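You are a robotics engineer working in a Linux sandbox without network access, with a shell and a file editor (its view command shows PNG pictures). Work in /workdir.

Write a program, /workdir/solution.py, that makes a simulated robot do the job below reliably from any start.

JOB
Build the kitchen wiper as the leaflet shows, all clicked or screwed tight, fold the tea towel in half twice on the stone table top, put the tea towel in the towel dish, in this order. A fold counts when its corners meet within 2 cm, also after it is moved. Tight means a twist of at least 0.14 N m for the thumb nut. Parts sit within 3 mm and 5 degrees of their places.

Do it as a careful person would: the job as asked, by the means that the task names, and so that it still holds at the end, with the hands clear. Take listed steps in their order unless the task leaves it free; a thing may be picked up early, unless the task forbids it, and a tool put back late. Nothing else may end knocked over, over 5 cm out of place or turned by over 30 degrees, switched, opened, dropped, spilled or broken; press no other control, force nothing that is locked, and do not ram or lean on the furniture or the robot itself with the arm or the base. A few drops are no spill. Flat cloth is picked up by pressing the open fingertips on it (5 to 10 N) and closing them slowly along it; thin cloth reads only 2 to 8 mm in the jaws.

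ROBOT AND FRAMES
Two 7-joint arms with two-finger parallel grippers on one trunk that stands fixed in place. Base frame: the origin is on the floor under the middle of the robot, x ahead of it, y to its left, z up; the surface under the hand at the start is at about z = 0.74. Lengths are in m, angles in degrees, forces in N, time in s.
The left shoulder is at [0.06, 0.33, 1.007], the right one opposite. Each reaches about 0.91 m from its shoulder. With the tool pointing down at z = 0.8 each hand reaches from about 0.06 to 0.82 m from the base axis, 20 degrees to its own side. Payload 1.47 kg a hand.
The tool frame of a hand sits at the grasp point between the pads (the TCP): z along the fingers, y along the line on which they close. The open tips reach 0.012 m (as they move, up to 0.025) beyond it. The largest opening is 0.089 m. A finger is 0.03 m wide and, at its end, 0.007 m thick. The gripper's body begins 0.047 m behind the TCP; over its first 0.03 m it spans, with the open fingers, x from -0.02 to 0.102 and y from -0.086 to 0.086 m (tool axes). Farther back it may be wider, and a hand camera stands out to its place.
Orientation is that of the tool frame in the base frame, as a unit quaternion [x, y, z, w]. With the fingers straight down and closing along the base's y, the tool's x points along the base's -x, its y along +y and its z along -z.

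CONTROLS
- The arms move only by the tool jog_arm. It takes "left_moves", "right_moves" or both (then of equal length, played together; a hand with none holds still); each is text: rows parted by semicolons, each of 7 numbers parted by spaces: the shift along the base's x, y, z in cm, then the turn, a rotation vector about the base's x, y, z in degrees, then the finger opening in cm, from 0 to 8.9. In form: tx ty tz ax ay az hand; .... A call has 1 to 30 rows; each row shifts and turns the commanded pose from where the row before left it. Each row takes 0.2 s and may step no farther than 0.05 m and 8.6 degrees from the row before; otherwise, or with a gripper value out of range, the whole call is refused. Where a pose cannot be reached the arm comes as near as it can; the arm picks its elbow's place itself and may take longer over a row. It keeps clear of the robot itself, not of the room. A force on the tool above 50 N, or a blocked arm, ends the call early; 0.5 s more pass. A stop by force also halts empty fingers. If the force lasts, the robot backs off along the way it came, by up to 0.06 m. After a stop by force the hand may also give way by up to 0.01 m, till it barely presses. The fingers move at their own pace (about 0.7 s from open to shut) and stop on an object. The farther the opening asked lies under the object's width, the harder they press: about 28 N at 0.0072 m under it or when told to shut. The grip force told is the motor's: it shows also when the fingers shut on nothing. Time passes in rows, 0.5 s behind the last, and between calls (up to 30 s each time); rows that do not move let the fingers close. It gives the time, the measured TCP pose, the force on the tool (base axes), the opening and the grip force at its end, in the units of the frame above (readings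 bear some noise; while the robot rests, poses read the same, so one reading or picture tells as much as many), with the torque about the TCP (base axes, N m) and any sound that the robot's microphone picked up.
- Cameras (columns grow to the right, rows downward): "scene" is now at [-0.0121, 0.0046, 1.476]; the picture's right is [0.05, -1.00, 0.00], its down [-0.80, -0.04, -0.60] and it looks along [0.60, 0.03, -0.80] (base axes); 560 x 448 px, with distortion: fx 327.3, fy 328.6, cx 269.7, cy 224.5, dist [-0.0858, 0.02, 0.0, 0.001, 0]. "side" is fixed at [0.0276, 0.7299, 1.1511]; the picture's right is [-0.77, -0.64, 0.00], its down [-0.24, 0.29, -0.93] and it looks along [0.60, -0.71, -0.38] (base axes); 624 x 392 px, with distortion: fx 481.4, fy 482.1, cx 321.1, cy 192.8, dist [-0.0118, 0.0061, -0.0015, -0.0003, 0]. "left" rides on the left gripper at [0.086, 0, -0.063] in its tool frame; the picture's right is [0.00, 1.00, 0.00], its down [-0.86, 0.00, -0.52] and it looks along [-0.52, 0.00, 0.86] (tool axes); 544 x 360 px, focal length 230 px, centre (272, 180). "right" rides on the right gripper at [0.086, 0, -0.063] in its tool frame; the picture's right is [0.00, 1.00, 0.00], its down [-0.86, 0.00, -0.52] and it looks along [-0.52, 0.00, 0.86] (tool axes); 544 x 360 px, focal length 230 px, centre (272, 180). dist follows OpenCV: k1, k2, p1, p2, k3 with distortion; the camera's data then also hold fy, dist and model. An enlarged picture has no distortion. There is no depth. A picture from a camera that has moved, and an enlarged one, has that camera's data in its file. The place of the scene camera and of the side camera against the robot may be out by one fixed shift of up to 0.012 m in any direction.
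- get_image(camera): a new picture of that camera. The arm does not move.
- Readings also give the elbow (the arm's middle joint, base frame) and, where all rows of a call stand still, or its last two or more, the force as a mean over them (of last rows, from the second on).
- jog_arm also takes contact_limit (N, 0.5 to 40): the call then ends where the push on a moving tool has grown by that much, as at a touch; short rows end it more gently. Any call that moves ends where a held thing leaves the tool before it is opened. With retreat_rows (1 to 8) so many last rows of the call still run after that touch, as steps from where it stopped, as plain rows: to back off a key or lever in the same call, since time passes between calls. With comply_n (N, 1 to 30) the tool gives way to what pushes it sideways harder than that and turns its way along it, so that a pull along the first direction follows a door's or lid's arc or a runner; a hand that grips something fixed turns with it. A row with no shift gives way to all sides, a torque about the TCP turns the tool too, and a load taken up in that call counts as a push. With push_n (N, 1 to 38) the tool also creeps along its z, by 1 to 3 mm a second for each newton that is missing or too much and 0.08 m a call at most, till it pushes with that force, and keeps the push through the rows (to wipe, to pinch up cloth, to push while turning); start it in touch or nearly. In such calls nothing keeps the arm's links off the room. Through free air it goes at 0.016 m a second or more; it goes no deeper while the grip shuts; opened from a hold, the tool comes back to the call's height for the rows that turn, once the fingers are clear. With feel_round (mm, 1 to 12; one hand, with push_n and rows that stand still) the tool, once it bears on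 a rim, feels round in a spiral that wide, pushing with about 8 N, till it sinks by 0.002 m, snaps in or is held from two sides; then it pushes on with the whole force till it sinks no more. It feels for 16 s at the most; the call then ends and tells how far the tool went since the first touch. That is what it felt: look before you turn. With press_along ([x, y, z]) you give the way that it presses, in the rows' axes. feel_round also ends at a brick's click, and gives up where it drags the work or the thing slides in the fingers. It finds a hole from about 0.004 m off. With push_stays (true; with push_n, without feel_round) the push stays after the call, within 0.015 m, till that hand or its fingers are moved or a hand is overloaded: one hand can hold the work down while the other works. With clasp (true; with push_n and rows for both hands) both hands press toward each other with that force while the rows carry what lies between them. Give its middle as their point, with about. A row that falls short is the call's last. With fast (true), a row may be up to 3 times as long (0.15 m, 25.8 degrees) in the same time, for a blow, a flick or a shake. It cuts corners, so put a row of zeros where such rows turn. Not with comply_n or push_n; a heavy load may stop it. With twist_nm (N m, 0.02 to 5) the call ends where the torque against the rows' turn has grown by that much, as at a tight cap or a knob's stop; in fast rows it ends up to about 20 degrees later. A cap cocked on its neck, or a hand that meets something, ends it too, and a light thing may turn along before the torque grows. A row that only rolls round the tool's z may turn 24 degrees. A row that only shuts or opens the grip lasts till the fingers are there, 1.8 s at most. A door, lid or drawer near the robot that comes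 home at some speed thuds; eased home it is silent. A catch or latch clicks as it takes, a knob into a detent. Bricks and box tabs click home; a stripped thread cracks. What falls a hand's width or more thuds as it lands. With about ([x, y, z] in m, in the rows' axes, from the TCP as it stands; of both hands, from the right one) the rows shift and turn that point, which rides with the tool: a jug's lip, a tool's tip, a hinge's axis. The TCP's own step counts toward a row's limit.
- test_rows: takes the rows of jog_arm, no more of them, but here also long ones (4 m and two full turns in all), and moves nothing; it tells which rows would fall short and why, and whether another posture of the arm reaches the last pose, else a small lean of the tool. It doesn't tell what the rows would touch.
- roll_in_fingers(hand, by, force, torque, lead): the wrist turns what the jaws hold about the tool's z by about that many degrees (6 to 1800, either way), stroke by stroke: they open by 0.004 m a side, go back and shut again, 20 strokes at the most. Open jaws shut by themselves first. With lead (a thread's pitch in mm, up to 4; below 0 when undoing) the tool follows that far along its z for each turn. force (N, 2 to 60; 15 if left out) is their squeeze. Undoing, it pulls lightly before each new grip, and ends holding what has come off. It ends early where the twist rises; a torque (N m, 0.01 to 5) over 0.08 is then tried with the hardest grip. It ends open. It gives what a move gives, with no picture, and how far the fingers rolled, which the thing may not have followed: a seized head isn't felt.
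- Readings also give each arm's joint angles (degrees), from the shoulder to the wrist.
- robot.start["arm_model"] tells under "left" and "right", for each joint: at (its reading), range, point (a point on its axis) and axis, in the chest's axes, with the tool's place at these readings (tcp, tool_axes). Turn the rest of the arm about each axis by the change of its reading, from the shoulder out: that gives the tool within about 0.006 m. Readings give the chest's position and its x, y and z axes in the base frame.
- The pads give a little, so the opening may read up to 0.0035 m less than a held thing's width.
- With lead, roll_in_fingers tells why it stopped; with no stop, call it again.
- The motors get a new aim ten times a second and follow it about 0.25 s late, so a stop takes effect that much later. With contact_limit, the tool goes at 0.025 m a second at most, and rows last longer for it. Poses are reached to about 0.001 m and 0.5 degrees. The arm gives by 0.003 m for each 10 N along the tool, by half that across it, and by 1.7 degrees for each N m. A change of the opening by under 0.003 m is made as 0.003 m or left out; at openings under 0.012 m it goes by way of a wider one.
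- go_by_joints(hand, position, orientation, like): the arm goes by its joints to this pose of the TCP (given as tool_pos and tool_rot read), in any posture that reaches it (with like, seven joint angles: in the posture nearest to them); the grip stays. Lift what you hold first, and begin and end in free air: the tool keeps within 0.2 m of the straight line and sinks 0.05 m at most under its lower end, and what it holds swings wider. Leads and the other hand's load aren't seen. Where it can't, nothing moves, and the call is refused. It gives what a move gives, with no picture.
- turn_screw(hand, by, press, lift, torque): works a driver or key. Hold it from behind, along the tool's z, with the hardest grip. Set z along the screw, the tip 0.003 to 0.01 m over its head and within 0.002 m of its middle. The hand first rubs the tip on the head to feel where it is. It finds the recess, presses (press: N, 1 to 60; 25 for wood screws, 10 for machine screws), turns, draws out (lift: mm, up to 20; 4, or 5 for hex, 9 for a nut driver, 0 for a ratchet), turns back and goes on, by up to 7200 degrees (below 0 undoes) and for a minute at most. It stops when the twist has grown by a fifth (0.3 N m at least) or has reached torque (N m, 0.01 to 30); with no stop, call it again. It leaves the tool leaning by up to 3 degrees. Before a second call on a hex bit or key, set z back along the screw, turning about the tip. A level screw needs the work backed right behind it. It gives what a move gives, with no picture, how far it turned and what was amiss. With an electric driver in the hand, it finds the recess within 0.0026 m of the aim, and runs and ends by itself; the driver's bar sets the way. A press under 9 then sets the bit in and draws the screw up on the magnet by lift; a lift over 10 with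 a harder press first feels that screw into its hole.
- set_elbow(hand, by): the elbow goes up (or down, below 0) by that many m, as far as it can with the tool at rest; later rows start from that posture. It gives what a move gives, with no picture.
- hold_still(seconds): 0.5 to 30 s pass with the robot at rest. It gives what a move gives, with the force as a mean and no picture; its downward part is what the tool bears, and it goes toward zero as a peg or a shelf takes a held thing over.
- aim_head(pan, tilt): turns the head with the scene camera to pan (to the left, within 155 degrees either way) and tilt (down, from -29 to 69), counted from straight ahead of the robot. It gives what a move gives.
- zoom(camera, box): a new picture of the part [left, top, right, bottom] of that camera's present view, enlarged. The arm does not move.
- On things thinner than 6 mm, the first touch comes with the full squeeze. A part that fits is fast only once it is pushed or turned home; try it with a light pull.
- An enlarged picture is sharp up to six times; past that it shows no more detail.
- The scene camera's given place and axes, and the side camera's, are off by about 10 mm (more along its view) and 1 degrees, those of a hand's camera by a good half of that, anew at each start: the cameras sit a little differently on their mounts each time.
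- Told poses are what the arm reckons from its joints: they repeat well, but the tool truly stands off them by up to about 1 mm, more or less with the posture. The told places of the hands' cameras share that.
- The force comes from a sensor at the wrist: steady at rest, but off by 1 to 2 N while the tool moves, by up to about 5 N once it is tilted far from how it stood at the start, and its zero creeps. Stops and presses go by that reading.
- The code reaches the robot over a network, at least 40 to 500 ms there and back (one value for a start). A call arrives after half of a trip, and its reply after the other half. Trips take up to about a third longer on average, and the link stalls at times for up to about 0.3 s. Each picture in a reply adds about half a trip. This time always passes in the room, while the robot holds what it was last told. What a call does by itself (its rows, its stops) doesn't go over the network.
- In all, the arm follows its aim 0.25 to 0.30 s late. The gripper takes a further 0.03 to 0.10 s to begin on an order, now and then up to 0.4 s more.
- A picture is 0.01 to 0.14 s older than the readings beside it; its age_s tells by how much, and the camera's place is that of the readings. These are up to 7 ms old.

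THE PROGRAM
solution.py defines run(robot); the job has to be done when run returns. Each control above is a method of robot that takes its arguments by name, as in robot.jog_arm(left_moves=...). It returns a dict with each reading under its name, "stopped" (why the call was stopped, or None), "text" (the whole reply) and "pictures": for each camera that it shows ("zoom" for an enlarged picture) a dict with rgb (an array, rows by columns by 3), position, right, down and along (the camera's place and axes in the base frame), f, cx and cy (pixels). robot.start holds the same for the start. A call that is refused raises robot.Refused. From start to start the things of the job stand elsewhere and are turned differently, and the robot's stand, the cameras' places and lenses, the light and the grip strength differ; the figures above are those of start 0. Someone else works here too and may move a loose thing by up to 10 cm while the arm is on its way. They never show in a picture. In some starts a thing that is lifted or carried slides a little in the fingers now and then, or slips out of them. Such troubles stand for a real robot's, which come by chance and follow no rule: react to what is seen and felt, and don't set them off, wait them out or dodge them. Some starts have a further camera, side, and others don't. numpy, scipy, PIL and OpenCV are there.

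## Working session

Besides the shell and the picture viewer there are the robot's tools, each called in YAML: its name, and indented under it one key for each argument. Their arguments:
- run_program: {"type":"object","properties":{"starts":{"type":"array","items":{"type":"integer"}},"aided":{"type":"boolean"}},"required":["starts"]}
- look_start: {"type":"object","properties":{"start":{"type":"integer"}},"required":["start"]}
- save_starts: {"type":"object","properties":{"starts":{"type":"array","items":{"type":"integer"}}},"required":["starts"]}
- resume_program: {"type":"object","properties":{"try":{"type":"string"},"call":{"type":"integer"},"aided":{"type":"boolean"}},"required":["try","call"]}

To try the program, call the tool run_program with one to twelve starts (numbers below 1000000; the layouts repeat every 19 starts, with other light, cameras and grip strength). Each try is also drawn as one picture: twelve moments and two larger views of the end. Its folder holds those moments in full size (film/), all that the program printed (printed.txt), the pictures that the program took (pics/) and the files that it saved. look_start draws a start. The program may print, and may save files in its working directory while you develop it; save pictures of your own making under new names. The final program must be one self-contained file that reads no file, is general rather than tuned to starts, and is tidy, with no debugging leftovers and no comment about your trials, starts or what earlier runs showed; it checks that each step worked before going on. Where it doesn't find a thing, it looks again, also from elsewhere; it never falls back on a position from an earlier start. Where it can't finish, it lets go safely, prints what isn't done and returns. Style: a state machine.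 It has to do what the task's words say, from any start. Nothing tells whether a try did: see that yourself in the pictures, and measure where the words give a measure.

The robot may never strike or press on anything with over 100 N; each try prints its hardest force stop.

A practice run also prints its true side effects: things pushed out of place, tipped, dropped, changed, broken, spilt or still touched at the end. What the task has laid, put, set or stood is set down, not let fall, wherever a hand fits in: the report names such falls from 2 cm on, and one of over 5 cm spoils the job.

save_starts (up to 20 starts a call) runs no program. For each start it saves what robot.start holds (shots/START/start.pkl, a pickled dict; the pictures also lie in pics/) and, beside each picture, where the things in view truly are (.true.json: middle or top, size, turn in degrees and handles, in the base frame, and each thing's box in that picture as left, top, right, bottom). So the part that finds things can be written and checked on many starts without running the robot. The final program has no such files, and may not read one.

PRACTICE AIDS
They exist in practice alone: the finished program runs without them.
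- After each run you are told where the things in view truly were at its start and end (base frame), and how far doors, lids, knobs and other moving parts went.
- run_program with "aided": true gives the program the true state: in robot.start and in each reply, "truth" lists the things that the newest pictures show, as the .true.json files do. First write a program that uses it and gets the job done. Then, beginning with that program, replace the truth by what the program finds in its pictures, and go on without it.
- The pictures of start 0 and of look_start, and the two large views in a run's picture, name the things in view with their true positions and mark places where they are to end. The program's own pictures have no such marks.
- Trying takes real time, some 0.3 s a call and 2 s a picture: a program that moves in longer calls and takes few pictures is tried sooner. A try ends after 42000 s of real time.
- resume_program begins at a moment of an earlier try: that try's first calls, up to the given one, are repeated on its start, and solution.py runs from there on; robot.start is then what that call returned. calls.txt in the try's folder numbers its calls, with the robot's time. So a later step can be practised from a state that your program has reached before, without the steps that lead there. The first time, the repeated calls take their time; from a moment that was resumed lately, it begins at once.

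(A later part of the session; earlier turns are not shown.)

```bash
cd /workdir/dev; wc -l p*.py; cat mk.sh; cat p5_hands.py
```

```text
   101 p0_head.py
   262 p1_motion.py
   248 p2_vision.py
   459 p3_parts.py
   209 p4_bench.py
   250 p5_hands.py
   341 p6_wiper.py
   190 p70_cloth.py
   494 p71_towel.py
   399 p72_fold.py
    79 p8_survey.py
   221 p9_job.py
  3253 total
#!/bin/bash
# mk.sh files... ; CK=path embeds a checkpoint
cd /workdir/dev; cat p[0-9]*.py "$@" > ../solution.py
if [ $# -gt 0 ]; then if [ -n "$CK" ]; then echo "CK='$(base64 -w0 /workdir/runs/$CK)'" >> ../solution.py; else echo "CK=None" >> ../solution.py; fi; fi
python3 -m py_compile ../solution.py


# ---------------------------------------------------------------- picking up and putting down

TRAVEL_Z = 0.83
HOVER = 0.045
SQUEEZE, JAW_PLAY = 0.008, 0.013
PARKING = {"left": tool_frame([0.36, 0.42, 1.05], 100), "right": tool_frame([0.36, -0.45, 1.05], 100)}


def hand_blocks(opening):
    """Boxes that hold the whole hand with its camera, in the tool frame."""
    half, tip = opening / 2 / MM, tip_length(opening) / MM
    blocks = [block((-20, 102), (-45, 45), (-77, -47)), block((-42, 110), (-55, 55), (-250, -77))]
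    for side, (thickness, top, bottom) in itertools.product(
            (-1, 1), ((7.5, tip - 22, tip), (15, tip - 45, tip - 22), (32, -77, tip - 45))):
        blocks.append(block((-15, 15), (side * half, side * (half + thickness)), (top, bottom)))
    return blocks


def hand_gaps(tool, opening, points):
    """How far the points that are near the hand lie from it."""
    near = points[np.hypot(*(points - tool.pos)[:, :2].T) < 0.25]
    return np.append(gaps_to_boxes(tool.local(near), hand_blocks(opening)), 0.1)


def can_take(arm, tool, spare=SPARE_REACH):
    return (arm.spare_reach(tool) > spare and distance(tool.world([0, 0, -HAND]), arm.shoulder) > NEAREST
            and distance(tool.pos, arm.shoulder) > 0.75 * NEAREST)


def grips(arm, kind):
    return -min(4, kind.grip_width / 2) < arm.width / MM - kind.grip_width < 2


@dataclass
class Grasp:
    """A way to grip a part: the hand, its pose, and the part's frame as seen from the tool."""

    part: Part
    arm: Arm
    tool: Frame
    held: Frame
    opening: float
    cost: float
    fits: bool = False

    def tool_for(self, frame):
        return frame @ self.held.inverse()

    @property
    def frame(self):
        """Where the held part is now."""
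        return self.arm.pose @ self.held


def grasp_pose(part, yaw, lean, along):
    """The tool's pose with its lowest edge just over the table and the part between the pads."""
    kind = part.kind
    point = part.middle + along * MM * heading(yaw)
    tool = tool_frame(np.zeros(3), yaw, lean_towards(yaw + 180, lean))
    corner = tool.world([-0.015, 0, tip_length(kind.grip_width * MM)])
    place = at_height(point, part.frame.pos[2] + kind.grip_floor * MM) + 0.015 * (1 - lean / 45) * heading(yaw)
    return tool.shifted(place - corner)


class Hands:
    """Moves the hands over the table, and parts with them."""

    def __init__(self, body, bench):
        self.body, self.bench = body, bench
        self.eyes = {arm: Eye(arm) for arm in body.arms}
        self.load = None

    def waypoints(self, arm, origin, goal, height):
        ends = [arm.within_reach(pose.raised(max(0.0, height - pose.pos[2]))) for pose in (origin, goal)]
        leaflet = self.bench.leaflet
        poses = [origin, ends[0], *(leaflet.kept_away(arm, end) for end in ends if leaflet), ends[1]]
        return [pose for before, pose in zip(poses, poses[1:]) if np.linalg.norm(pose.pos - before.pos) > 2 * MM] + [goal]

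    def park(self, arm):
        parking, was_contorted = PARKING[arm.side], arm.is_contorted
        if np.linalg.norm(arm.aim.pos - parking.pos) > 0.02:
            arm.move(*self.waypoints(arm, arm.aim, parking, 0.9))
        arrived = arm.has_arrived(parking, 0.02)
        if arm.pose.pos[2] < TRAVEL_Z + 0.005:
            raise Setback(f"the {arm.side} hand did not get away from the table")
        if was_contorted or arm.is_contorted or not arrived:
            arm.take_posture(parking)

    def tour(self, arm, lookouts):
        """Pictures of the table from each of these poses."""
        if arm.is_contorted:
            self.park(self.body.other(arm))
            self.park(arm)
        views = []
        for lookout in lookouts:
            self.go(arm, lookout, WIDE_OPEN)
            views += self.eyes[arm].look_round()
        return views

    def go(self, arm, goal, opening=None, alone=True):
        """Travel with an empty hand, above everything on the table."""
        if alone:
            self.park(self.body.other(arm))
        first, *others = self.waypoints(arm, arm.aim, goal, TRAVEL_Z)
        if others and arm.aim.pos[2] < TRAVEL_Z - 0.025:
            arm.reach(first)
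            arm.reach(*others, opening=opening)
        else:
            arm.reach(first, *others, opening=opening)

    def grasps(self, part, arm, awkward=False):
        """The grasps that the arm can reach without touching anything else, best first.

        An awkward grasp may lean, take the part off its middle or brush the towel.
        """
        kind, obstacles, found = part.kind, self.bench.obstacles(part, towel=not awkward), []
        obstacles = obstacles[np.hypot(*(obstacles - part.middle)[:, :2].T) < (0.25 if awkward else 0.15)]
        yaws = range(0, 360, 10) if kind.is_round else [part.frame.yaw + kind.grip_yaw + turn for turn in (0, 180)]
        ways = [(lean, along) for lean in range(0, 61, 5) for along in kind.grip_offsets
                if lean == 0 or along == 0 or kind.grip_offsets is ALONG_BAR] if awkward else [(0, 0)]
        for yaw, (lean, along) in itertools.product(yaws, ways):
            tool = grasp_pose(part, yaw, lean, along)
            if not (can_take(arm, tool) and can_take(arm, tool.raised(HOVER), 0.0)):
                continue
            for play in (JAW_PLAY, JAW_PLAY / 2):
                opening = kind.grip_width * MM + play
                gap = hand_gaps(tool, opening, obstacles).min()
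                if gap > 2 * MM:
                    frame = Frame.level(part.frame.pos, yaw) if kind.is_round else part.frame
                    brushed = np.sum(hand_gaps(tool, opening, self.bench.towel) < 2 * MM)
                    cost = (max(0, 8 - gap / MM) + (JAW_PLAY - play) / MM + lean / 3 + abs(along) / 10
                            + brushed / 3 + abs(arm.roll(tool) - 180) / 90)
                    found.append(Grasp(part, arm, tool, tool.inverse() @ frame, opening, cost))
        return sorted(found, key=lambda grasp: grasp.cost)

    def look_at(self, arm, part, shape, blinds=()):
        """Measure a part anew from where the hand is, searching round it if it has been moved."""
        blinds = [*blinds, *self.bench.blinds]
        for _ in range(2):
            view = self.eyes[arm].look(part.frame.world(shape.points), 0.012)
            frame = follow_shape(shape, part.frame, view, ON_TABLE, blinds)
            part.frame = frame or self.search(arm, part, blinds)
            if frame:
                break

    def search(self, arm, part, blinds):
        """The frame of the part of that kind nearest to where it was, other than those known elsewhere."""
        span = 0.14 if part.kind.is_round else 0.3
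        found = [new for view in self.eyes[arm].look_round()
                 for new in find_parts(view, [part.kind], part.middle - span, part.middle + span, blinds)
                 if new.merit > (0.6 if part is self.bench.work else 0.8)
                 and not any(other.covers(new.middle) for other in self.bench.things if other is not part)]
        if not found:
            raise Lost(f"the {part.kind.name} is no longer where it was")
        new = min(found, key=lambda new: distance(new.middle, part.middle))
        if part.kind.reversible and abs(wrap(new.frame.yaw - part.frame.yaw)) > 90:
            return new.frame @ Frame.level([0, 0, 0], 180)
        return new.frame

    def pick(self, part, choose):
        """Look at the part from just above, grip it and check the grip; `choose` gives the grasp."""
        grasp = choose(part)
        for _ in range(4):
            self.go(grasp.arm, grasp.tool.raised(HOVER), grasp.opening)
            self.look_at(grasp.arm, part, part.kind.shape)
            before, grasp = grasp, choose(part)
            if grasp.arm is before.arm and np.linalg.norm(grasp.tool.pos - before.tool.pos) < 0.008 \
                    and np.linalg.norm(rotation_vector(grasp.tool.axes @ before.tool.axes.T)) < 25:
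                break
        else:
            raise Lost(f"the {part.kind.name} does not stay where it is")
        arm = grasp.arm
        arm.reach(grasp.tool.raised(HOVER - 0.008), opening=grasp.opening)
        if arm.lower(grasp.tool, 5) > 2 * MM:
            raise Lost(f"the fingers met something on their way to the {part.kind.name}")
        arm.stay(opening=max(0.0, part.kind.grip_width * MM - SQUEEZE))
        if not grips(arm, part.kind):
            raise Lost(f"the fingers missed the {part.kind.name}")
        part.frame = grasp.tool @ grasp.held
        x, _, z = arm.pose.local(part.frame.pos)
        grasp.held = Frame(np.array([x, grasp.held.pos[1], z]), grasp.held.axes)
        self.load = grasp
        self.move_load(arm.poses_between(arm.aim, arm.aim.raised(0.008), 0.005))
        if not part.kind.is_round:
            self.measure_hold()

    def move_load(self, poses):
        grasp = self.load
        stopped = self.body.play({grasp.arm: poses})["stopped"]
        if not grips(grasp.arm, grasp.part.kind):
            grasp.part.frame = Frame.level(at_height(grasp.frame.pos, TABLE_Z), grasp.frame.yaw)
            raise Lost(f"the {grasp.part.kind.name} slipped out of the fingers")
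        if stopped or not grasp.arm.has_arrived(poses[-1]):
            raise Setback(f"the {grasp.part.kind.name} did not get where it was carried")

    def measure_hold(self):
        """Measure how the held part sits between the fingers; it may have slid.

        A round part looks the same whether it has slid down or sideways, so it is gripped anew then.
        """
        grasp = self.load
        kind = grasp.part.kind
        view = self.eyes[grasp.arm].look(grasp.frame.world(kind.close_shape.points), 0.008)
        freedom = (2, 2, 0, 0, 0, 0) if kind.is_round else (2, 2, 0.7, 1, 1, 1)
        frame = follow_shape(kind.close_shape, grasp.frame, view, freedom, least_merit=0.45)
        if frame is None or (kind.is_round and distance(frame.pos, grasp.frame.pos) > 2 * MM):
            raise Setback(f"the {kind.name} does not sit well in the fingers")
        grasp.held = grasp.arm.pose.inverse() @ frame

    def carry(self, frame):
        """Carry the held part to this frame, only just above whatever lies under its way."""
        grasp = self.load
        arm, kind, goal = grasp.arm, grasp.part.kind, grasp.tool_for(frame)
        obstacles = self.bench.obstacles(grasp.part, sheet=False)
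        tree = spatial.cKDTree(obstacles[:, :2])
        fingertips = block((-15, 15), (-kind.grip_width / 2 - 8, kind.grip_width / 2 + 8), (24,))
        load = np.vstack([grasp.held.world(kind.tops[::7]), fingertips])
        floor = arm.aim.pos[2] - ((arm.aim @ grasp.held).pos[2] - TABLE_Z)
        poses = [arm.aim] + arm.path(self.waypoints(arm, arm.aim, goal, 0.0), 0.02)
        tops = [obstacles[list(set().union(*tree.query_ball_point(pose.world(load)[:, :2], 0.014))), 2]
                .max(initial=TABLE_Z) for pose in poses]
        heights = np.array(tops) + floor - TABLE_Z + 0.008
        heights[0] = max(heights[0], arm.aim.pos[2])
        heights = ndimage.maximum_filter1d(heights, 3)
        poses = [Frame(at_height(pose.pos, z), pose.axes) for pose, z in zip(poses, heights)]
        poses = [arm.aim, poses[0], *poses, poses[-1], goal]
        self.move_load([row for a, b in zip(poses, poses[1:]) for row in arm.poses_between(a, b, 0.03)])

    def let_go(self):
        grasp, self.load = self.load, None
        grasp.arm.stay(opening=max(grasp.part.kind.grip_width * MM + JAW_PLAY / 2, 0.013))

    def put_down(self, frame):
        """Set the held part down on the table."""
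        grasp = self.load
        self.carry(frame.raised(0.01))
        grasp.arm.lower(grasp.tool_for(frame).raised(-0.5 * MM), 4)
        grasp.part.frame = frame
        self.let_go()
        grasp.arm.reach(grasp.arm.aim.raised(HOVER))

    def get_clear(self, arm):
        """Set down whatever is caught in the fingers, and rise from the table."""
        if arm.holds_something:
            arm.lower(Frame(at_height(arm.aim.pos, TABLE_Z + tip_length(arm.width)), arm.aim.axes), 4)
            arm.stay(opening=max(arm.width + JAW_PLAY / 2, 0.013))
        if arm.pose.pos[2] < TRAVEL_Z:
            arm.back_off(TRAVEL_Z - arm.pose.pos[2])
```

```bash
cd /workdir/dev; cat p6_wiper.py
```

```text
# ---------------------------------------------------------------- building the wiper

HEAD_ROOMS = [block((-127, 127), (-34, 26), (0,)), block((-22, 22), (-34, 36), (0,))]
WIPER_ROOMS = HEAD_ROOMS + [block((-36, 36), (0, 210), (0,))]
WORK_POINTS = np.array([(-108, 0, 0), (108, 0, 0), (0, EYE, 0)]) * MM
SNAP_KINDS, PRESSES = (BUTTON, PAD, EYELET), (14, 22, 30, 38)
ASIDE = 0.36
SNUG, TIGHT = 0.08, 0.19
STROKE_END, NUT_OPENING = ROLL_MARGIN + 10, 0.030


def intrudes(points, places, yaw, rooms):
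    """For each place, whether one of the points lies in the rooms of a thing put there."""
    axes = turn_z(yaw)[:2, :2]
    local = (points[:, :2] @ axes)[None] - (places[:, :2] @ axes)[:, None]
    return np.any([np.all((local > room[0, :2]) & (local < room[-1, :2]), axis=2).any(axis=1) for room in rooms], axis=0)


def room_round(kind, margin):
    low, high = kind.tops.min(axis=0) - margin, kind.tops.max(axis=0) + margin
    return block((low[0], high[0]), (low[1], high[1]), (0,)) / MM


def thinned(points, step=0.008):
    return points[np.unique((points[:, :2] / step).round(), axis=0, return_index=True)[1]]


class Builder:
    """Knows how each step of the leaflet is done. The left hand builds; the right one may fetch."""

    def __init__(self, hands):
        self.hands, self.bench = hands, hands.bench
        self.arm = hands.body.left
        self.step = 0
        self.site = None

    @property
    def seat(self):
        return SEATS[self.step]

    @property
    def snapped(self):
        return any("snap" in sound or "click" in sound for sound in self.hands.body.sounds)

    def places(self):
        grid = np.meshgrid(np.arange(self.bench.front, 0.76, 0.015), np.arange(-0.2, self.bench.left_end, 0.015), TABLE_Z)
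        return np.stack(grid, axis=-1).reshape(-1, 3)

    def has_room(self, places, yaw, rooms, obstacles):
        """For each place, whether the rooms lie on the table, short of the leaflet and of the obstacles."""
        corners = places[:, None] + np.vstack(rooms) @ turn_z(yaw).T
        fits = ((corners[..., 0] > self.bench.front + 0.005) & (corners[..., 1] < self.bench.left_end)
                & (self.bench.leaflet.foot.local(corners)[..., 0] < -0.04)).all(axis=1)
        fits[fits] = ~intrudes(thinned(obstacles), places[fits], yaw, rooms)
        return fits

    def reach_cost(self, points):
        reach = np.hypot(*np.moveaxis(points - self.arm.shoulder, -1, 0)[:2])
        return (np.maximum(reach - 0.58, 0) / 0.1) ** 2 + (np.maximum(0.33 - reach, 0) / 0.07) ** 2 \
            + 100 * ((reach > 0.69) | (reach < 0.25))

    def site_cost(self, places, yaw, whole, ignored):
        """How much trouble it is to build at each place, up to the buttons or the whole wiper."""
        rooms = [room + 0.003 * np.sign(room) for room in (WIPER_ROOMS if whole else HEAD_ROOMS)]
        cost = 100.0 * ~self.has_room(places, yaw, rooms, np.vstack([self.bench.towel, self.bench.dish.tops]))
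        cost += self.reach_cost(places[:, None] + WORK_POINTS[:2 + whole] @ turn_z(yaw).T).max(axis=1)
        for part in self.bench.parts:
            if part.kind is not ignored:
                own = rooms if part.kind in (NUT, PAD, EYELET) else rooms[:len(HEAD_ROOMS)]
                cost += (1 if part.kind.is_round else 8) * intrudes(thinned(part.tops, 0.004), places, yaw, own)
        azimuths = np.degrees(np.arctan2(*(places - self.arm.shoulder)[:, 1::-1].T))
        return cost + whole * np.maximum(abs(wrap(yaw + 90 - azimuths)) - 130, 0) / 20

    def choose_site(self):
        """The place for the coming steps that is easy to reach and needs the fewest things moved."""
        here, options = self.bench.work.frame, []
        choices = [(here.pos[None], here.yaw + turn, True) for turn in ((0, 180) if self.step == 0 else (0,))]
        near = self.places()[self.reach_cost(self.places()) < 1]
        for places, yaw, stays in choices + [(near, yaw, False) for yaw in range(0, 360, 15)]:
            ignored = self.seat.kind if stays else None
            cost = self.site_cost(places, yaw, True, ignored)
            if self.step < HANDLE_STEP:
                cost = np.minimum(cost, self.site_cost(places, yaw, False, ignored) + 1.2)
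            if not stays:
                cost += 1 + np.hypot(*(places - here.pos)[:, :2].T) + abs(wrap(yaw - here.yaw, 360 if self.step else 180)) / 360
            options.append((cost.min(), Frame.level(places[np.argmin(cost)], yaw)))
        cost, self.site = min(options, key=lambda option: option[0])
        log("site", round(cost, 2), self.site.pos, round(self.site.yaw), "from", here.pos, round(here.yaw))
        if cost > 50:
            raise Setback("there is no room to build the wiper")

    @property
    def rooms(self):
        return HEAD_ROOMS if self.step < HANDLE_STEP else WIPER_ROOMS

    def fetching_grasp(self, part):
        """The best grasp by either hand; a leaning hand reaches farther."""
        for awkward in (False, True):
            grasps = [grasp for arm in self.hands.body.arms for grasp in self.hands.grasps(part, arm, awkward)]
            if grasps:
                return min(grasps, key=lambda grasp: grasp.cost + 5 * (grasp.arm is not self.arm))
        raise Setback(f"no hand can get at the {part.kind.name}")

    def free_spot(self, grasp):
        """A place near the held part, off the building site, where the left hand can grip it well."""
        part = grasp.part
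        rooms = [room_round(part.kind, 0.028 if part.kind.is_round else 0.012)]
        site = self.site.world([point for room in (WIPER_ROOMS if part.kind in (NUT, PAD, EYELET) else HEAD_ROOMS) for point in
                                itertools.product(*(np.arange(low, high + 1e-6, 0.012) for low, high in zip(room[0], room[-1])))])
        obstacles, options = np.vstack([self.bench.obstacles(part, sheet=False), site]), []
        start = grasp.frame.yaw
        for turn in range(-180, 180, 15):
            places = self.places()
            places = places[self.has_room(places, start + turn, rooms, obstacles)]
            for place in places[np.argsort(np.hypot(*(places - part.frame.pos)[:, :2].T))][::3]:
                spot = Part(part.kind, Frame.level(place, start + turn))
                radial = not part.kind.is_round and abs(wrap(
                    spot.frame.yaw + part.kind.grip_yaw - self.arm.azimuth(spot.middle), 180)) < 40
                cost = distance(spot.middle, part.middle) / 0.1 + abs(turn) / 90 + self.reach_cost(spot.middle)
                if cost < 50 and not radial and can_take(grasp.arm, grasp.tool_for(spot.frame)):
                    options.append((cost, spot.frame))
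        for _, frame in sorted(options, key=lambda option: option[0]):
            if hand_gaps(grasp.tool_for(frame), grasp.opening, self.bench.obstacles(part)).min() > 4 * MM:
                return frame
        raise Setback(f"there is no free spot for the {part.kind.name}")

    def in_the_way(self, frame):
        return [part for part in self.bench.parts if intrudes(part.tops, frame.pos[None], frame.yaw, self.rooms)[0]]

    def site_frames(self):
        """The frames that the work may have on its site; the bare head is the same either way round."""
        return [self.site @ Frame.level([0, 0, 0], turn) for turn in ((0, 180) if self.step == 0 else (0,))]

    def move_work(self):
        """Put the work on its site, or halfway where the wrist cannot turn it that far."""
        self.hands.pick(self.bench.work, self.fetching_grasp)
        grasp = self.hands.load
        goals = [frame for frame in self.site_frames() if can_take(grasp.arm, grasp.tool_for(frame))]
        goal = min(goals, key=lambda frame: abs(grasp.arm.roll(grasp.tool_for(frame)) - grasp.arm.roll(grasp.tool)), default=None)
        self.hands.put_down(goal or self.free_spot(grasp))

    def set_aside(self):
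        """Put the finished wiper where it leaves the most room for the towel."""
        self.hands.pick(self.bench.work, self.fetching_grasp)
        grasp, options = self.hands.load, []
        obstacles = self.bench.obstacles(grasp.part, sheet=False)
        for yaw in range(0, 360, 15):
            places = self.places()
            for place in places[self.has_room(places, yaw, WIPER_ROOMS, obstacles)]:
                frame = Frame.level(place, yaw)
                tool = grasp.tool_for(frame)
                if can_take(grasp.arm, tool, 0.03) and self.reach_cost(tool.pos) < 1:
                    turn = abs(grasp.arm.roll(tool) - grasp.arm.roll(grasp.tool))
                    options.append((min(frame.world(np.vstack(WIPER_ROOMS))[:, 1].min(), ASIDE) - turn / 4000, frame))
        self.hands.put_down(max(options, key=lambda option: option[0], default=(0, grasp.part.frame))[1])

    def work_is_on_site(self):
        work = self.bench.work
        for frame in self.site_frames():
            if distance(work.frame.pos, frame.pos) < 0.006 and abs(wrap(work.frame.yaw - frame.yaw)) < 3:
                work.frame = Frame.level(work.frame.pos, work.frame.yaw + self.site.yaw - frame.yaw)
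                return True
        return False

    def seat_frames(self, grasp, margin=8.0):
        """The frames that the part may have on its seat and that the hand can give it, best first."""
        obstacles = self.bench.leaflet.sheet(60, 45)
        frames = [frame for frame in self.seat.frames(self.bench.work.frame)
                  if can_take(self.arm, grasp.tool_for(frame))
                  and abs(self.arm.roll(grasp.tool_for(frame)) - 180) < 180 - ROLL_MARGIN - margin
                  and hand_gaps(grasp.tool_for(frame), grasp.opening, obstacles).min() > 0.008]
        return sorted(frames, key=lambda frame: abs(self.arm.roll(grasp.tool_for(frame)) - 180))

    def fitting_grasps(self, part):
        """The grasps with which the left hand can put the part on its seat, best first."""
        grasps = [replace(grasp, fits=True) for grasp in self.hands.grasps(part, self.arm) if self.seat_frames(grasp)]
        return sorted(grasps, key=lambda grasp: grasp.cost + abs(
            self.arm.roll(grasp.tool_for(self.seat_frames(grasp)[0])) - self.arm.roll(grasp.tool)) / 60)

    def best_grasp(self, part):
        return (self.fitting_grasps(part) or [self.fetching_grasp(part)])[0]

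    def next_part(self):
        parts = [part for part in self.bench.parts if part.kind is self.seat.kind]
        if not parts:
            raise Lost(f"a {self.seat.kind.name} is missing")
        return min(parts, key=lambda part: distance(part.middle, self.bench.work.middle) + (not self.fitting_grasps(part)))

    def bring(self):
        """Measure the work from beside the held part; returns the part's frame on its seat."""
        hands, work, grasp = self.hands, self.bench.work, self.hands.load
        above = (self.seat.entry + 12) * MM
        for _ in range(3):
            before = work.frame
            hands.carry(self.seat_frame(grasp).raised(above).shifted(before.axes @ self.seat.aside * MM))
            hands.look_at(self.arm, work, bearer_shape(self.step), Part(grasp.part.kind, grasp.frame).solids)
            if distance(before.pos, work.frame.pos) < 0.008:
                break
        if any(self.seat.aside):
            hands.carry(self.seat_frame(grasp).raised(above))
        hands.measure_hold()
        return self.seat_frame(grasp)

    def seat_frame(self, grasp):
        frames = self.seat_frames(grasp, 0.0)
        if not frames:
            raise Setback(f"the hand cannot bring the {grasp.part.kind.name} to its place")
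        return frames[0]

    def insert(self, frame):
        """Lower the held part onto its pegs; returns whether it went on."""
        arm, seat = self.arm, self.seat
        seated = self.hands.load.tool_for(frame)
        self.hands.move_load(arm.path([seated.raised((seat.entry + 10) * MM)]))
        self.hands.body.sounds.clear()
        arm.come_down_to(seated.raised((seat.entry + 3) * MM))
        log("  off", (arm.pose.pos - seated.pos) * 1000, rotation_vector(arm.pose.axes @ seated.axes.T))
        bottom = Frame(at_height(arm.aim.pos, seated.pos[2] - MM), arm.aim.axes)
        for _ in range(3):
            touch = arm.lower(bottom, 5, 0.002) - MM
            log("  left", (arm.pose.pos - seated.pos) * 1000)
            if seat.kind in SNAP_KINDS or touch > seat.rest * MM:
                arm.push(10)
                log("  pushed", (arm.pose.pos - seated.pos) * 1000)
            left = arm.pose.pos[2] - seated.pos[2]
            if left < seat.rest * MM or touch - left < 4 * MM:
                break
        if not grips(arm, seat.kind):
            raise Lost(f"the {seat.kind.name} slipped out of the fingers")
        return left < seat.rest * MM

    def over_top(self, height):
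        """The pose with shut fingertips this high over the top of the seated part."""
        top = self.bench.work.frame.world((np.add(self.seat.place, self.seat.press_at) + self.seat.kind.height * UP) * MM)
        return tool_frame(top + (tip_length(0.0) + height) * UP, yaw_and_lean(self.arm.aim)[0])

    def feel_top(self):
        """Touch the part's top with shut fingers; returns how much too high it stands."""
        arm = self.arm
        arm.reach(self.over_top(0.014))
        arm.stay(opening=0.0)
        excess = arm.lower(self.over_top(-0.003), 4, 0.003) - 0.003
        log("  top", excess * 1000)
        return excess

    def press_home(self):
        """Press on the part's top, harder and harder, until it snaps in; returns whether it is home."""
        arm = self.arm
        self.feel_top()
        for before, force in zip((0, *PRESSES), PRESSES):
            arm.push(force, before)
            if self.snapped:
                break
        excess = arm.pose.pos[2] - self.over_top(0).pos[2]
        log("  pressed", force, self.snapped, excess * 1000)
        arm.back_off(0.03)
        return self.snapped or abs(excess + 0.8 * MM) < 0.6 * MM

    def stroke(self, angle, rate, push, twist):
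        """Turn the nut, pressing so that the work cannot turn along; returns whether it got stuck."""
        arm = self.arm
        arm.stay(opening=0.0)
        if not grips(arm, NUT):
            raise Lost("the thumb nut is not between the fingers")
        unloaded = arm.aim.pos
        arm.move(arm.aim.shifted(arm.drawn_in(push) - GIVE * push * UP))
        stopped = arm.spin(min(angle, arm.roll(arm.aim) - STROKE_END), rate, twist_nm=twist)["stopped"]
        plate = self.seat.frames(self.bench.work.frame)[0].pos[2]
        scraping = arm.pose.pos[2] - tip_length(arm.width) < plate + 0.7 * MM
        arm.move(Frame(unloaded, arm.aim.axes))
        arm.stay(opening=NUT_OPENING)
        return "torque" in (stopped or "") and not scraping

    def screw_down(self):
        """Run the nut down its stud in long strokes, then tighten it slowly."""
        arm, place = self.arm, self.seat.frames(self.bench.work.frame)[0].pos
        grip = place + (tip_length(NUT.grip_width * MM) + 0.0065) * UP
        if self.hands.load:
            self.hands.load = None
            self.stroke(360, 23, 11, SNUG)
        else:
            arm.reach(tool_frame(grip + 0.025 * UP, yaw_and_lean(arm.aim)[0]), opening=NUT_OPENING)
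            if arm.lower(tool_frame(grip, yaw_and_lean(arm.aim)[0]), 4) > 2 * MM:
                raise Lost("the fingers met something on their way to the thumb nut")
        snug, slow_strokes = False, 0
        for _ in range(18):
            arm.move(tool_frame(grip, yaw_and_lean(arm.aim)[0]))
            arm.spin(min(0.0, arm.roll(arm.aim) - (STROKE_END + 45 if snug else 360 - STROKE_END)))
            if not snug:
                snug = self.stroke(360, 23, 11, SNUG)
            elif self.stroke(40, 2.5, 16, TIGHT):
                return
            else:
                slow_strokes += 1
                snug = slow_strokes % 2 == 1
        raise Setback("the thumb nut does not get tight")

    def go_to_seat(self):
        """Bring the empty hand over the place of this step."""
        seat = self.seat
        for frame in seat.frames(self.bench.work.frame):
            point = frame.world(np.array([*seat.kind.grip_point, 0]) * MM)
            tool = tool_frame(at_height(point, TRAVEL_Z), frame.yaw + seat.kind.grip_yaw)
            for pose in (tool, tool @ Frame.level([0, 0, 0], 180)):
                if can_take(self.arm, pose) and hand_gaps(pose, WIDE_OPEN, self.bench.obstacles()).min() > 0.005:
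                    return self.hands.go(self.arm, pose, 0.04)
        raise Setback("the hand cannot get over the work")

    def sits_on_work(self):
        """Whether the part of this step is seen on the work, which is measured anew for that."""
        work, kind = self.bench.work, self.seat.kind
        seen = Part(work.kind if kind.is_round else WORK_KINDS[self.step + 1], work.frame)
        self.hands.look_at(self.arm, seen, bearer_shape(self.step) if kind.is_round else seen.kind.shape)
        work.frame = seen.frame
        if not kind.is_round:
            return True
        place = self.seat.frames(work.frame)[0]
        view = self.hands.eyes[self.arm].look(place.world(kind.close_shape.points), 0.012)
        frame = follow_shape(kind.close_shape, place, view, (0.3, 0.3, 3, 0, 0, 0))
        return frame is not None and distance(frame.pos, place.pos) < 3 * MM

    def advance(self):
        """Go on to the next step. Pressing and screwing may have shifted the work, so it is measured after them."""
        work, site, was_round = self.bench.work, self.site, self.seat.kind.is_round
        self.step, self.site = self.step + 1, None
        work.kind = WORK_KINDS[self.step]
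        if was_round:
            self.hands.look_at(self.arm, work, bearer_shape(self.step - 1))
        if site and distance(work.frame.pos, site.pos) < 0.02 and self.step != HANDLE_STEP:
            self.site = work.frame

    def part_is_unaccounted_for(self):
        """Whether the table holds one part fewer of this step's kind than the steps left need."""
        if self.step == len(SEATS):
            return False
        kind, place = self.seat.kind, self.seat.frames(self.bench.work.frame)[0]
        self.bench.parts = [part for part in self.bench.parts
                            if part.kind is not kind or distance(part.frame.pos, place.pos) > 0.006]
        return sum(part.kind is kind for part in self.bench.parts) < sum(seat.kind is kind for seat in SEATS[self.step:])
```

```bash
cd /workdir/dev; cat p8_survey.py p9_job.py
```

```text
# ---------------------------------------------------------------- looking over the table

FORWARD = lean_towards(0, 20)
LEFT_LOOKOUTS = [tool_frame([0.36, 0.08, 1.08], 0), tool_frame([0.60, 0.10, 1.08], 130, FORWARD),
                 tool_frame([0.64, 0.33, 1.08], 215, FORWARD), tool_frame([0.36, 0.42, 1.08], -20)]
RIGHT_LOOKOUTS = [tool_frame([0.38, -0.42, 1.08], 20), tool_frame([0.62, -0.25, 1.08], 180, FORWARD / 2),
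                  tool_frame([0.52, -0.06, 1.0], 110)]


class Surveyor:
    """Finds out where everything lies, and how the hand cameras sit."""

    def __init__(self, hands):
        self.hands, self.bench = hands, hands.bench
        self.left, self.right = hands.body.arms

    def sightings(self, views, kinds, blinds, freedom=ON_TABLE):
        low = (self.bench.front or PARTS_LOW[0], PARTS_LOW[1])
        return [(part, view.pixel_size(part.middle)) for view in views
                for part in find_parts(view, kinds, low, TABLE_HIGH, blinds, freedom)]

    def first_look(self):
        """Work out the left camera's mount, the leaflet's place and the table's edge."""
        bench, eye = self.bench, self.hands.eyes[self.left]
        self.right.take_posture(PARKING["right"])
        self.left.take_posture(LEFT_LOOKOUTS[0])
        views = self.hands.tour(self.left, LEFT_LOOKOUTS)
        rough = merged(self.sightings(views, (HANDLE, BAR, HEAD), (), (30, 30, 15, 0, 0, 20)))
        rough = [Part(part.kind, Frame.level(at_height(part.frame.pos, TABLE_Z), part.frame.yaw)) for part in rough]
        eye.error = mount_error(rough, views)
        views = eye.corrected(views)
        bench.leaflet = Leaflet.find(views)
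        bench.front = table_edge(views, (TABLE_LOW[0], -0.6), (0.56, 0.5), 0, 1) + 0.01
        self.find_parts(views, 0)
        used = bench.obstacles()[:, 1].max()
        bench.left_end = max(used, table_edge(views, (bench.front, used + 0.01), (bench.front + 0.32, 0.9), 1, -1) - 0.05)
        log("survey", eye.error.pos * 1000, rotation_vector(eye.error.axes))
        long_parts = [part for part in bench.things if not part.kind.is_round]
        near = min((part for part in long_parts if part.kind is not STRIP), key=lambda part: abs(distance(part.middle, self.left.shoulder) - 0.45))
        close = []
        for roll in (300, 220, 140, 60):
            pose = tool_frame(at_height(near.middle, 0.85), self.left.azimuth(near.middle) + roll)
            self.hands.go(self.left, bench.leaflet.kept_away(self.left, pose))
            close.append(eye.look(near.frame.world(near.kind.shape.points), 0.01))
        eye.error = mount_error(long_parts, views + close * 2)
        log("close", eye.error.pos * 1000, rotation_vector(eye.error.axes))
        views = eye.corrected(views)
        for part in long_parts:
            part.frame = fit_shape(part.kind.shape, part.frame, views, blinds=bench.blinds)[0]
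        eye = self.hands.eyes[self.right]
        right_views = self.hands.tour(self.right, RIGHT_LOOKOUTS)
        eye.error = mount_error(long_parts, right_views, measured=True)
        log("right", eye.error.pos * 1000, rotation_vector(eye.error.axes))
        right_views = eye.corrected(right_views)
        bench.towel = carved(right_views, towel_mask, (0.005, 0.02, 0.035, 0.05), bench)
        bench.dish = find_dish(right_views, bench)

    def look_again(self, step):
        """Find the work and the parts that are left anew; the right hand looks too if one is missing."""
        views = self.hands.tour(self.left, LEFT_LOOKOUTS)
        self.find_parts(views, step)
        if len(self.bench.parts) < len(SEATS) - step:
            self.find_parts(views + self.hands.tour(self.right, RIGHT_LOOKOUTS), step)

    def find_parts(self, views, step):
        bench = self.bench
        for kind in WORK_KINDS[step:step + 2]:
            works = merged(self.sightings(views, [kind], bench.blinds), 0.8 if kind is HEAD else 0.6)
            if works:
                break
        else:
            raise Lost(f"the {WORK_KINDS[step].name} was not found")
        bench.work = Part(WORK_KINDS[step], works[0].frame)
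        needed = [seat.kind for seat in SEATS[step:]]
        parts = merged(self.sightings(views, set(needed), bench.blinds + works[0].solids * (kind is not HEAD)))
        bench.parts = [part for kind in KINDS
                       for part in [part for part in parts if part.kind is kind][:needed.count(kind)]]


# ---------------------------------------------------------------- the state machine

State = enum.Enum("State", "SURVEY PLAN SHIFT_PART LAY_PART_DOWN MOVE_WORK TAKE_PART FIT_PART PRESS_PART SCREW_PART CHECK_PART "
                           "NEXT_STEP RECOVER FIND_ON_WORK SET_WIPER_ASIDE FIND_DISH LOOK_AT_TOWEL SPREAD_TOWEL SMOOTH_TOWEL TOW_TOWEL "
                           "FOLD_LENGTHWISE FOLD_CROSSWISE STOW_TOWEL LIFT_TOWEL_OUT DONE GIVE_UP")
MAX_SETBACKS, MAX_TOWEL_LOOKS = 6, 70


class Job:
    """Each state is the method of its name; it returns the next state or raises a Setback."""

    def __init__(self, robot):
        self.body, self.bench = Body(robot), Bench()
        self.hands = Hands(self.body, self.bench)
        self.surveyor, self.builder = Surveyor(self.hands), Builder(self.hands)
        self.folder = Folder(self.hands)
        self.state = State.SURVEY
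        self.surveyed = self.wiper_is_aside = False
        self.part = None
        self.setbacks = self.towel_looks = 0

    def run(self):
        while self.state not in (State.DONE, State.GIVE_UP):
            try:
                self.state = getattr(self, self.state.name.lower())()
            except Setback as setback:
                print(f"Setback in {self.state.name}: {setback}.")
                self.setbacks += 1
                self.state = State.RECOVER if self.setbacks <= MAX_SETBACKS else State.GIVE_UP
        if self.state is State.GIVE_UP:
            self.give_up()
        else:
            print("The wiper is built, and the folded tea towel lies in its dish.")

    def survey(self):
        self.surveyor.first_look()
        self.surveyed = True
        return State.PLAN

    def plan(self):
        """Choose what to do next for the current step of the leaflet."""
        builder, bench = self.builder, self.bench
        if builder.step == len(SEATS):
            return State.SET_WIPER_ASIDE
        if builder.site is None:
            builder.choose_site()
        on_site = builder.work_is_on_site()
        wanted = builder.next_part()
        blocking = [part for part in builder.in_the_way(builder.site)
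                    if not (part is wanted and (on_site or part.kind is HANDLE))]
        if blocking:
            self.part = blocking[0]
            return State.SHIFT_PART
        if not on_site:
            return State.MOVE_WORK
        self.part = wanted
        return State.TAKE_PART

    def shift_part(self):
        self.hands.pick(self.part, self.builder.fetching_grasp)
        return State.LAY_PART_DOWN

    def lay_part_down(self):
        self.hands.put_down(self.builder.free_spot(self.hands.load))
        return State.PLAN

    def move_work(self):
        self.builder.move_work()
        return State.PLAN

    def take_part(self):
        self.hands.pick(self.part, self.builder.best_grasp)
        return State.FIT_PART if self.hands.load.fits else State.LAY_PART_DOWN

    def fit_part(self):
        builder, arm = self.builder, self.builder.arm
        for _ in range(3):
            if builder.insert(builder.bring()):
                break
            arm.back_off(0.02)
        else:
            raise Setback(f"the {self.part.kind.name} does not go on")
        self.bench.parts.remove(self.part)
        if self.part.kind is NUT:
            return State.SCREW_PART
        self.hands.let_go()
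        arm.back_off(0.03)
        if self.part.kind in SNAP_KINDS:
            return State.NEXT_STEP if builder.snapped else State.PRESS_PART
        return State.CHECK_PART

    def press_part(self):
        if not self.builder.press_home():
            raise Setback(f"the {self.builder.seat.kind.name} did not snap in")
        return State.NEXT_STEP

    def screw_part(self):
        builder = self.builder
        builder.screw_down()
        builder.arm.back_off(0.025)
        excess = builder.feel_top()
        builder.arm.back_off(0.03)
        if abs(excess) > 2 * MM:
            raise Setback("the thumb nut is stuck above its place")
        return State.NEXT_STEP

    def check_part(self):
        if not self.builder.sits_on_work():
            raise Lost(f"the {self.builder.seat.kind.name} is not in its place")
        return State.NEXT_STEP

    def next_step(self):
        self.setbacks = 0
        self.builder.advance()
        return State.PLAN

    def set_wiper_aside(self):
        self.builder.set_aside()
        self.wiper_is_aside = True
        return State.FIND_DISH

    def find_dish(self):
        self.folder.find_dish()
        return State.LOOK_AT_TOWEL

    def look_at_towel(self):
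        """Choose what to do next from how the towel lies."""
        folder = self.folder
        folder.look()
        self.towel_looks += 1
        self.setbacks = 0
        excess = folder.excess() if folder.folds else np.inf
        if folder.folds == 2 and folder.share_in_dish == 1 and excess < 0.0095:
            return State.DONE
        if self.towel_looks > MAX_TOWEL_LOOKS:
            return State.GIVE_UP
        if folder.folds == 2 and folder.share_in_dish < 0.3 and excess < 0.0075 and folder.scoops < MAX_SCOOPS:
            return State.STOW_TOWEL
        if folder.folds == 2 or folder.share_in_dish >= 0.3:
            return State.LIFT_TOWEL_OUT
        if folder.folds == 1 and excess < 0.005:
            return State.FOLD_CROSSWISE
        folder.folds = 0
        return State.SMOOTH_TOWEL if folder.can_be_smoothed() else State.SPREAD_TOWEL

    def lift_towel_out(self):
        self.folder.lift_out()
        return State.FIND_DISH

    def spread_towel(self):
        self.folder.open_up()
        return State.LOOK_AT_TOWEL

    def smooth_towel(self):
        folder = self.folder
        if (folder.overhangs and folder.tow(folder.crease_places(0.024)[0])) or folder.smooth():
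            return State.LOOK_AT_TOWEL
        return State.FOLD_LENGTHWISE if folder.lies_flat() else State.TOW_TOWEL

    def fold_lengthwise(self):
        return State.LOOK_AT_TOWEL if self.folder.fold_lengthwise() else State.TOW_TOWEL

    def tow_towel(self):
        folder = self.folder
        return State.LOOK_AT_TOWEL if folder.tow(folder.crease_places(0.024)[0]) else State.SPREAD_TOWEL

    def fold_crosswise(self):
        self.folder.fold_crosswise()
        return State.FIND_DISH

    def stow_towel(self):
        self.folder.stow()
        return State.FIND_DISH

    def recover(self):
        """Empty the hands safely and look at everything again."""
        self.empty_hands()
        if not self.surveyed:
            return State.SURVEY
        if self.wiper_is_aside:
            return State.FIND_DISH
        self.surveyor.look_again(self.builder.step)
        self.builder.site = None
        return State.FIND_ON_WORK if self.builder.part_is_unaccounted_for() else State.PLAN

    def empty_hands(self):
        hands = self.hands
        try:
            if self.wiper_is_aside:
                self.folder.fingers.put_down()
            elif hands.load and grips(hands.load.arm, hands.load.part.kind):
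                hands.put_down(hands.load.part.frame)
        finally:
            hands.load = None
            for arm in self.body.arms:
                hands.get_clear(arm)

    def give_up(self):
        """Let go safely, and tell what is not done."""
        try:
            self.empty_hands()
        except Setback as setback:
            print(f"Setback while letting go: {setback}.")
        undone = [f"fitting the {seat.kind.name}" for seat in SEATS[self.builder.step:]]
        undone += ["the first fold", "the second fold"][self.folder.folds:]
        print("Not done:", ", ".join([*undone, "putting the tea towel in its dish."]))

    def find_on_work(self):
        """A part that is no longer on the table may already sit on the work."""
        builder, kind = self.builder, self.builder.seat.kind
        builder.go_to_seat()
        if not builder.sits_on_work():
            raise Lost(f"a {kind.name} is missing")
        self.body.sounds.clear()
        return State.SCREW_PART if kind is NUT else State.PRESS_PART if kind in SNAP_KINDS else State.NEXT_STEP


def run(robot):
    Job(robot).run()
```

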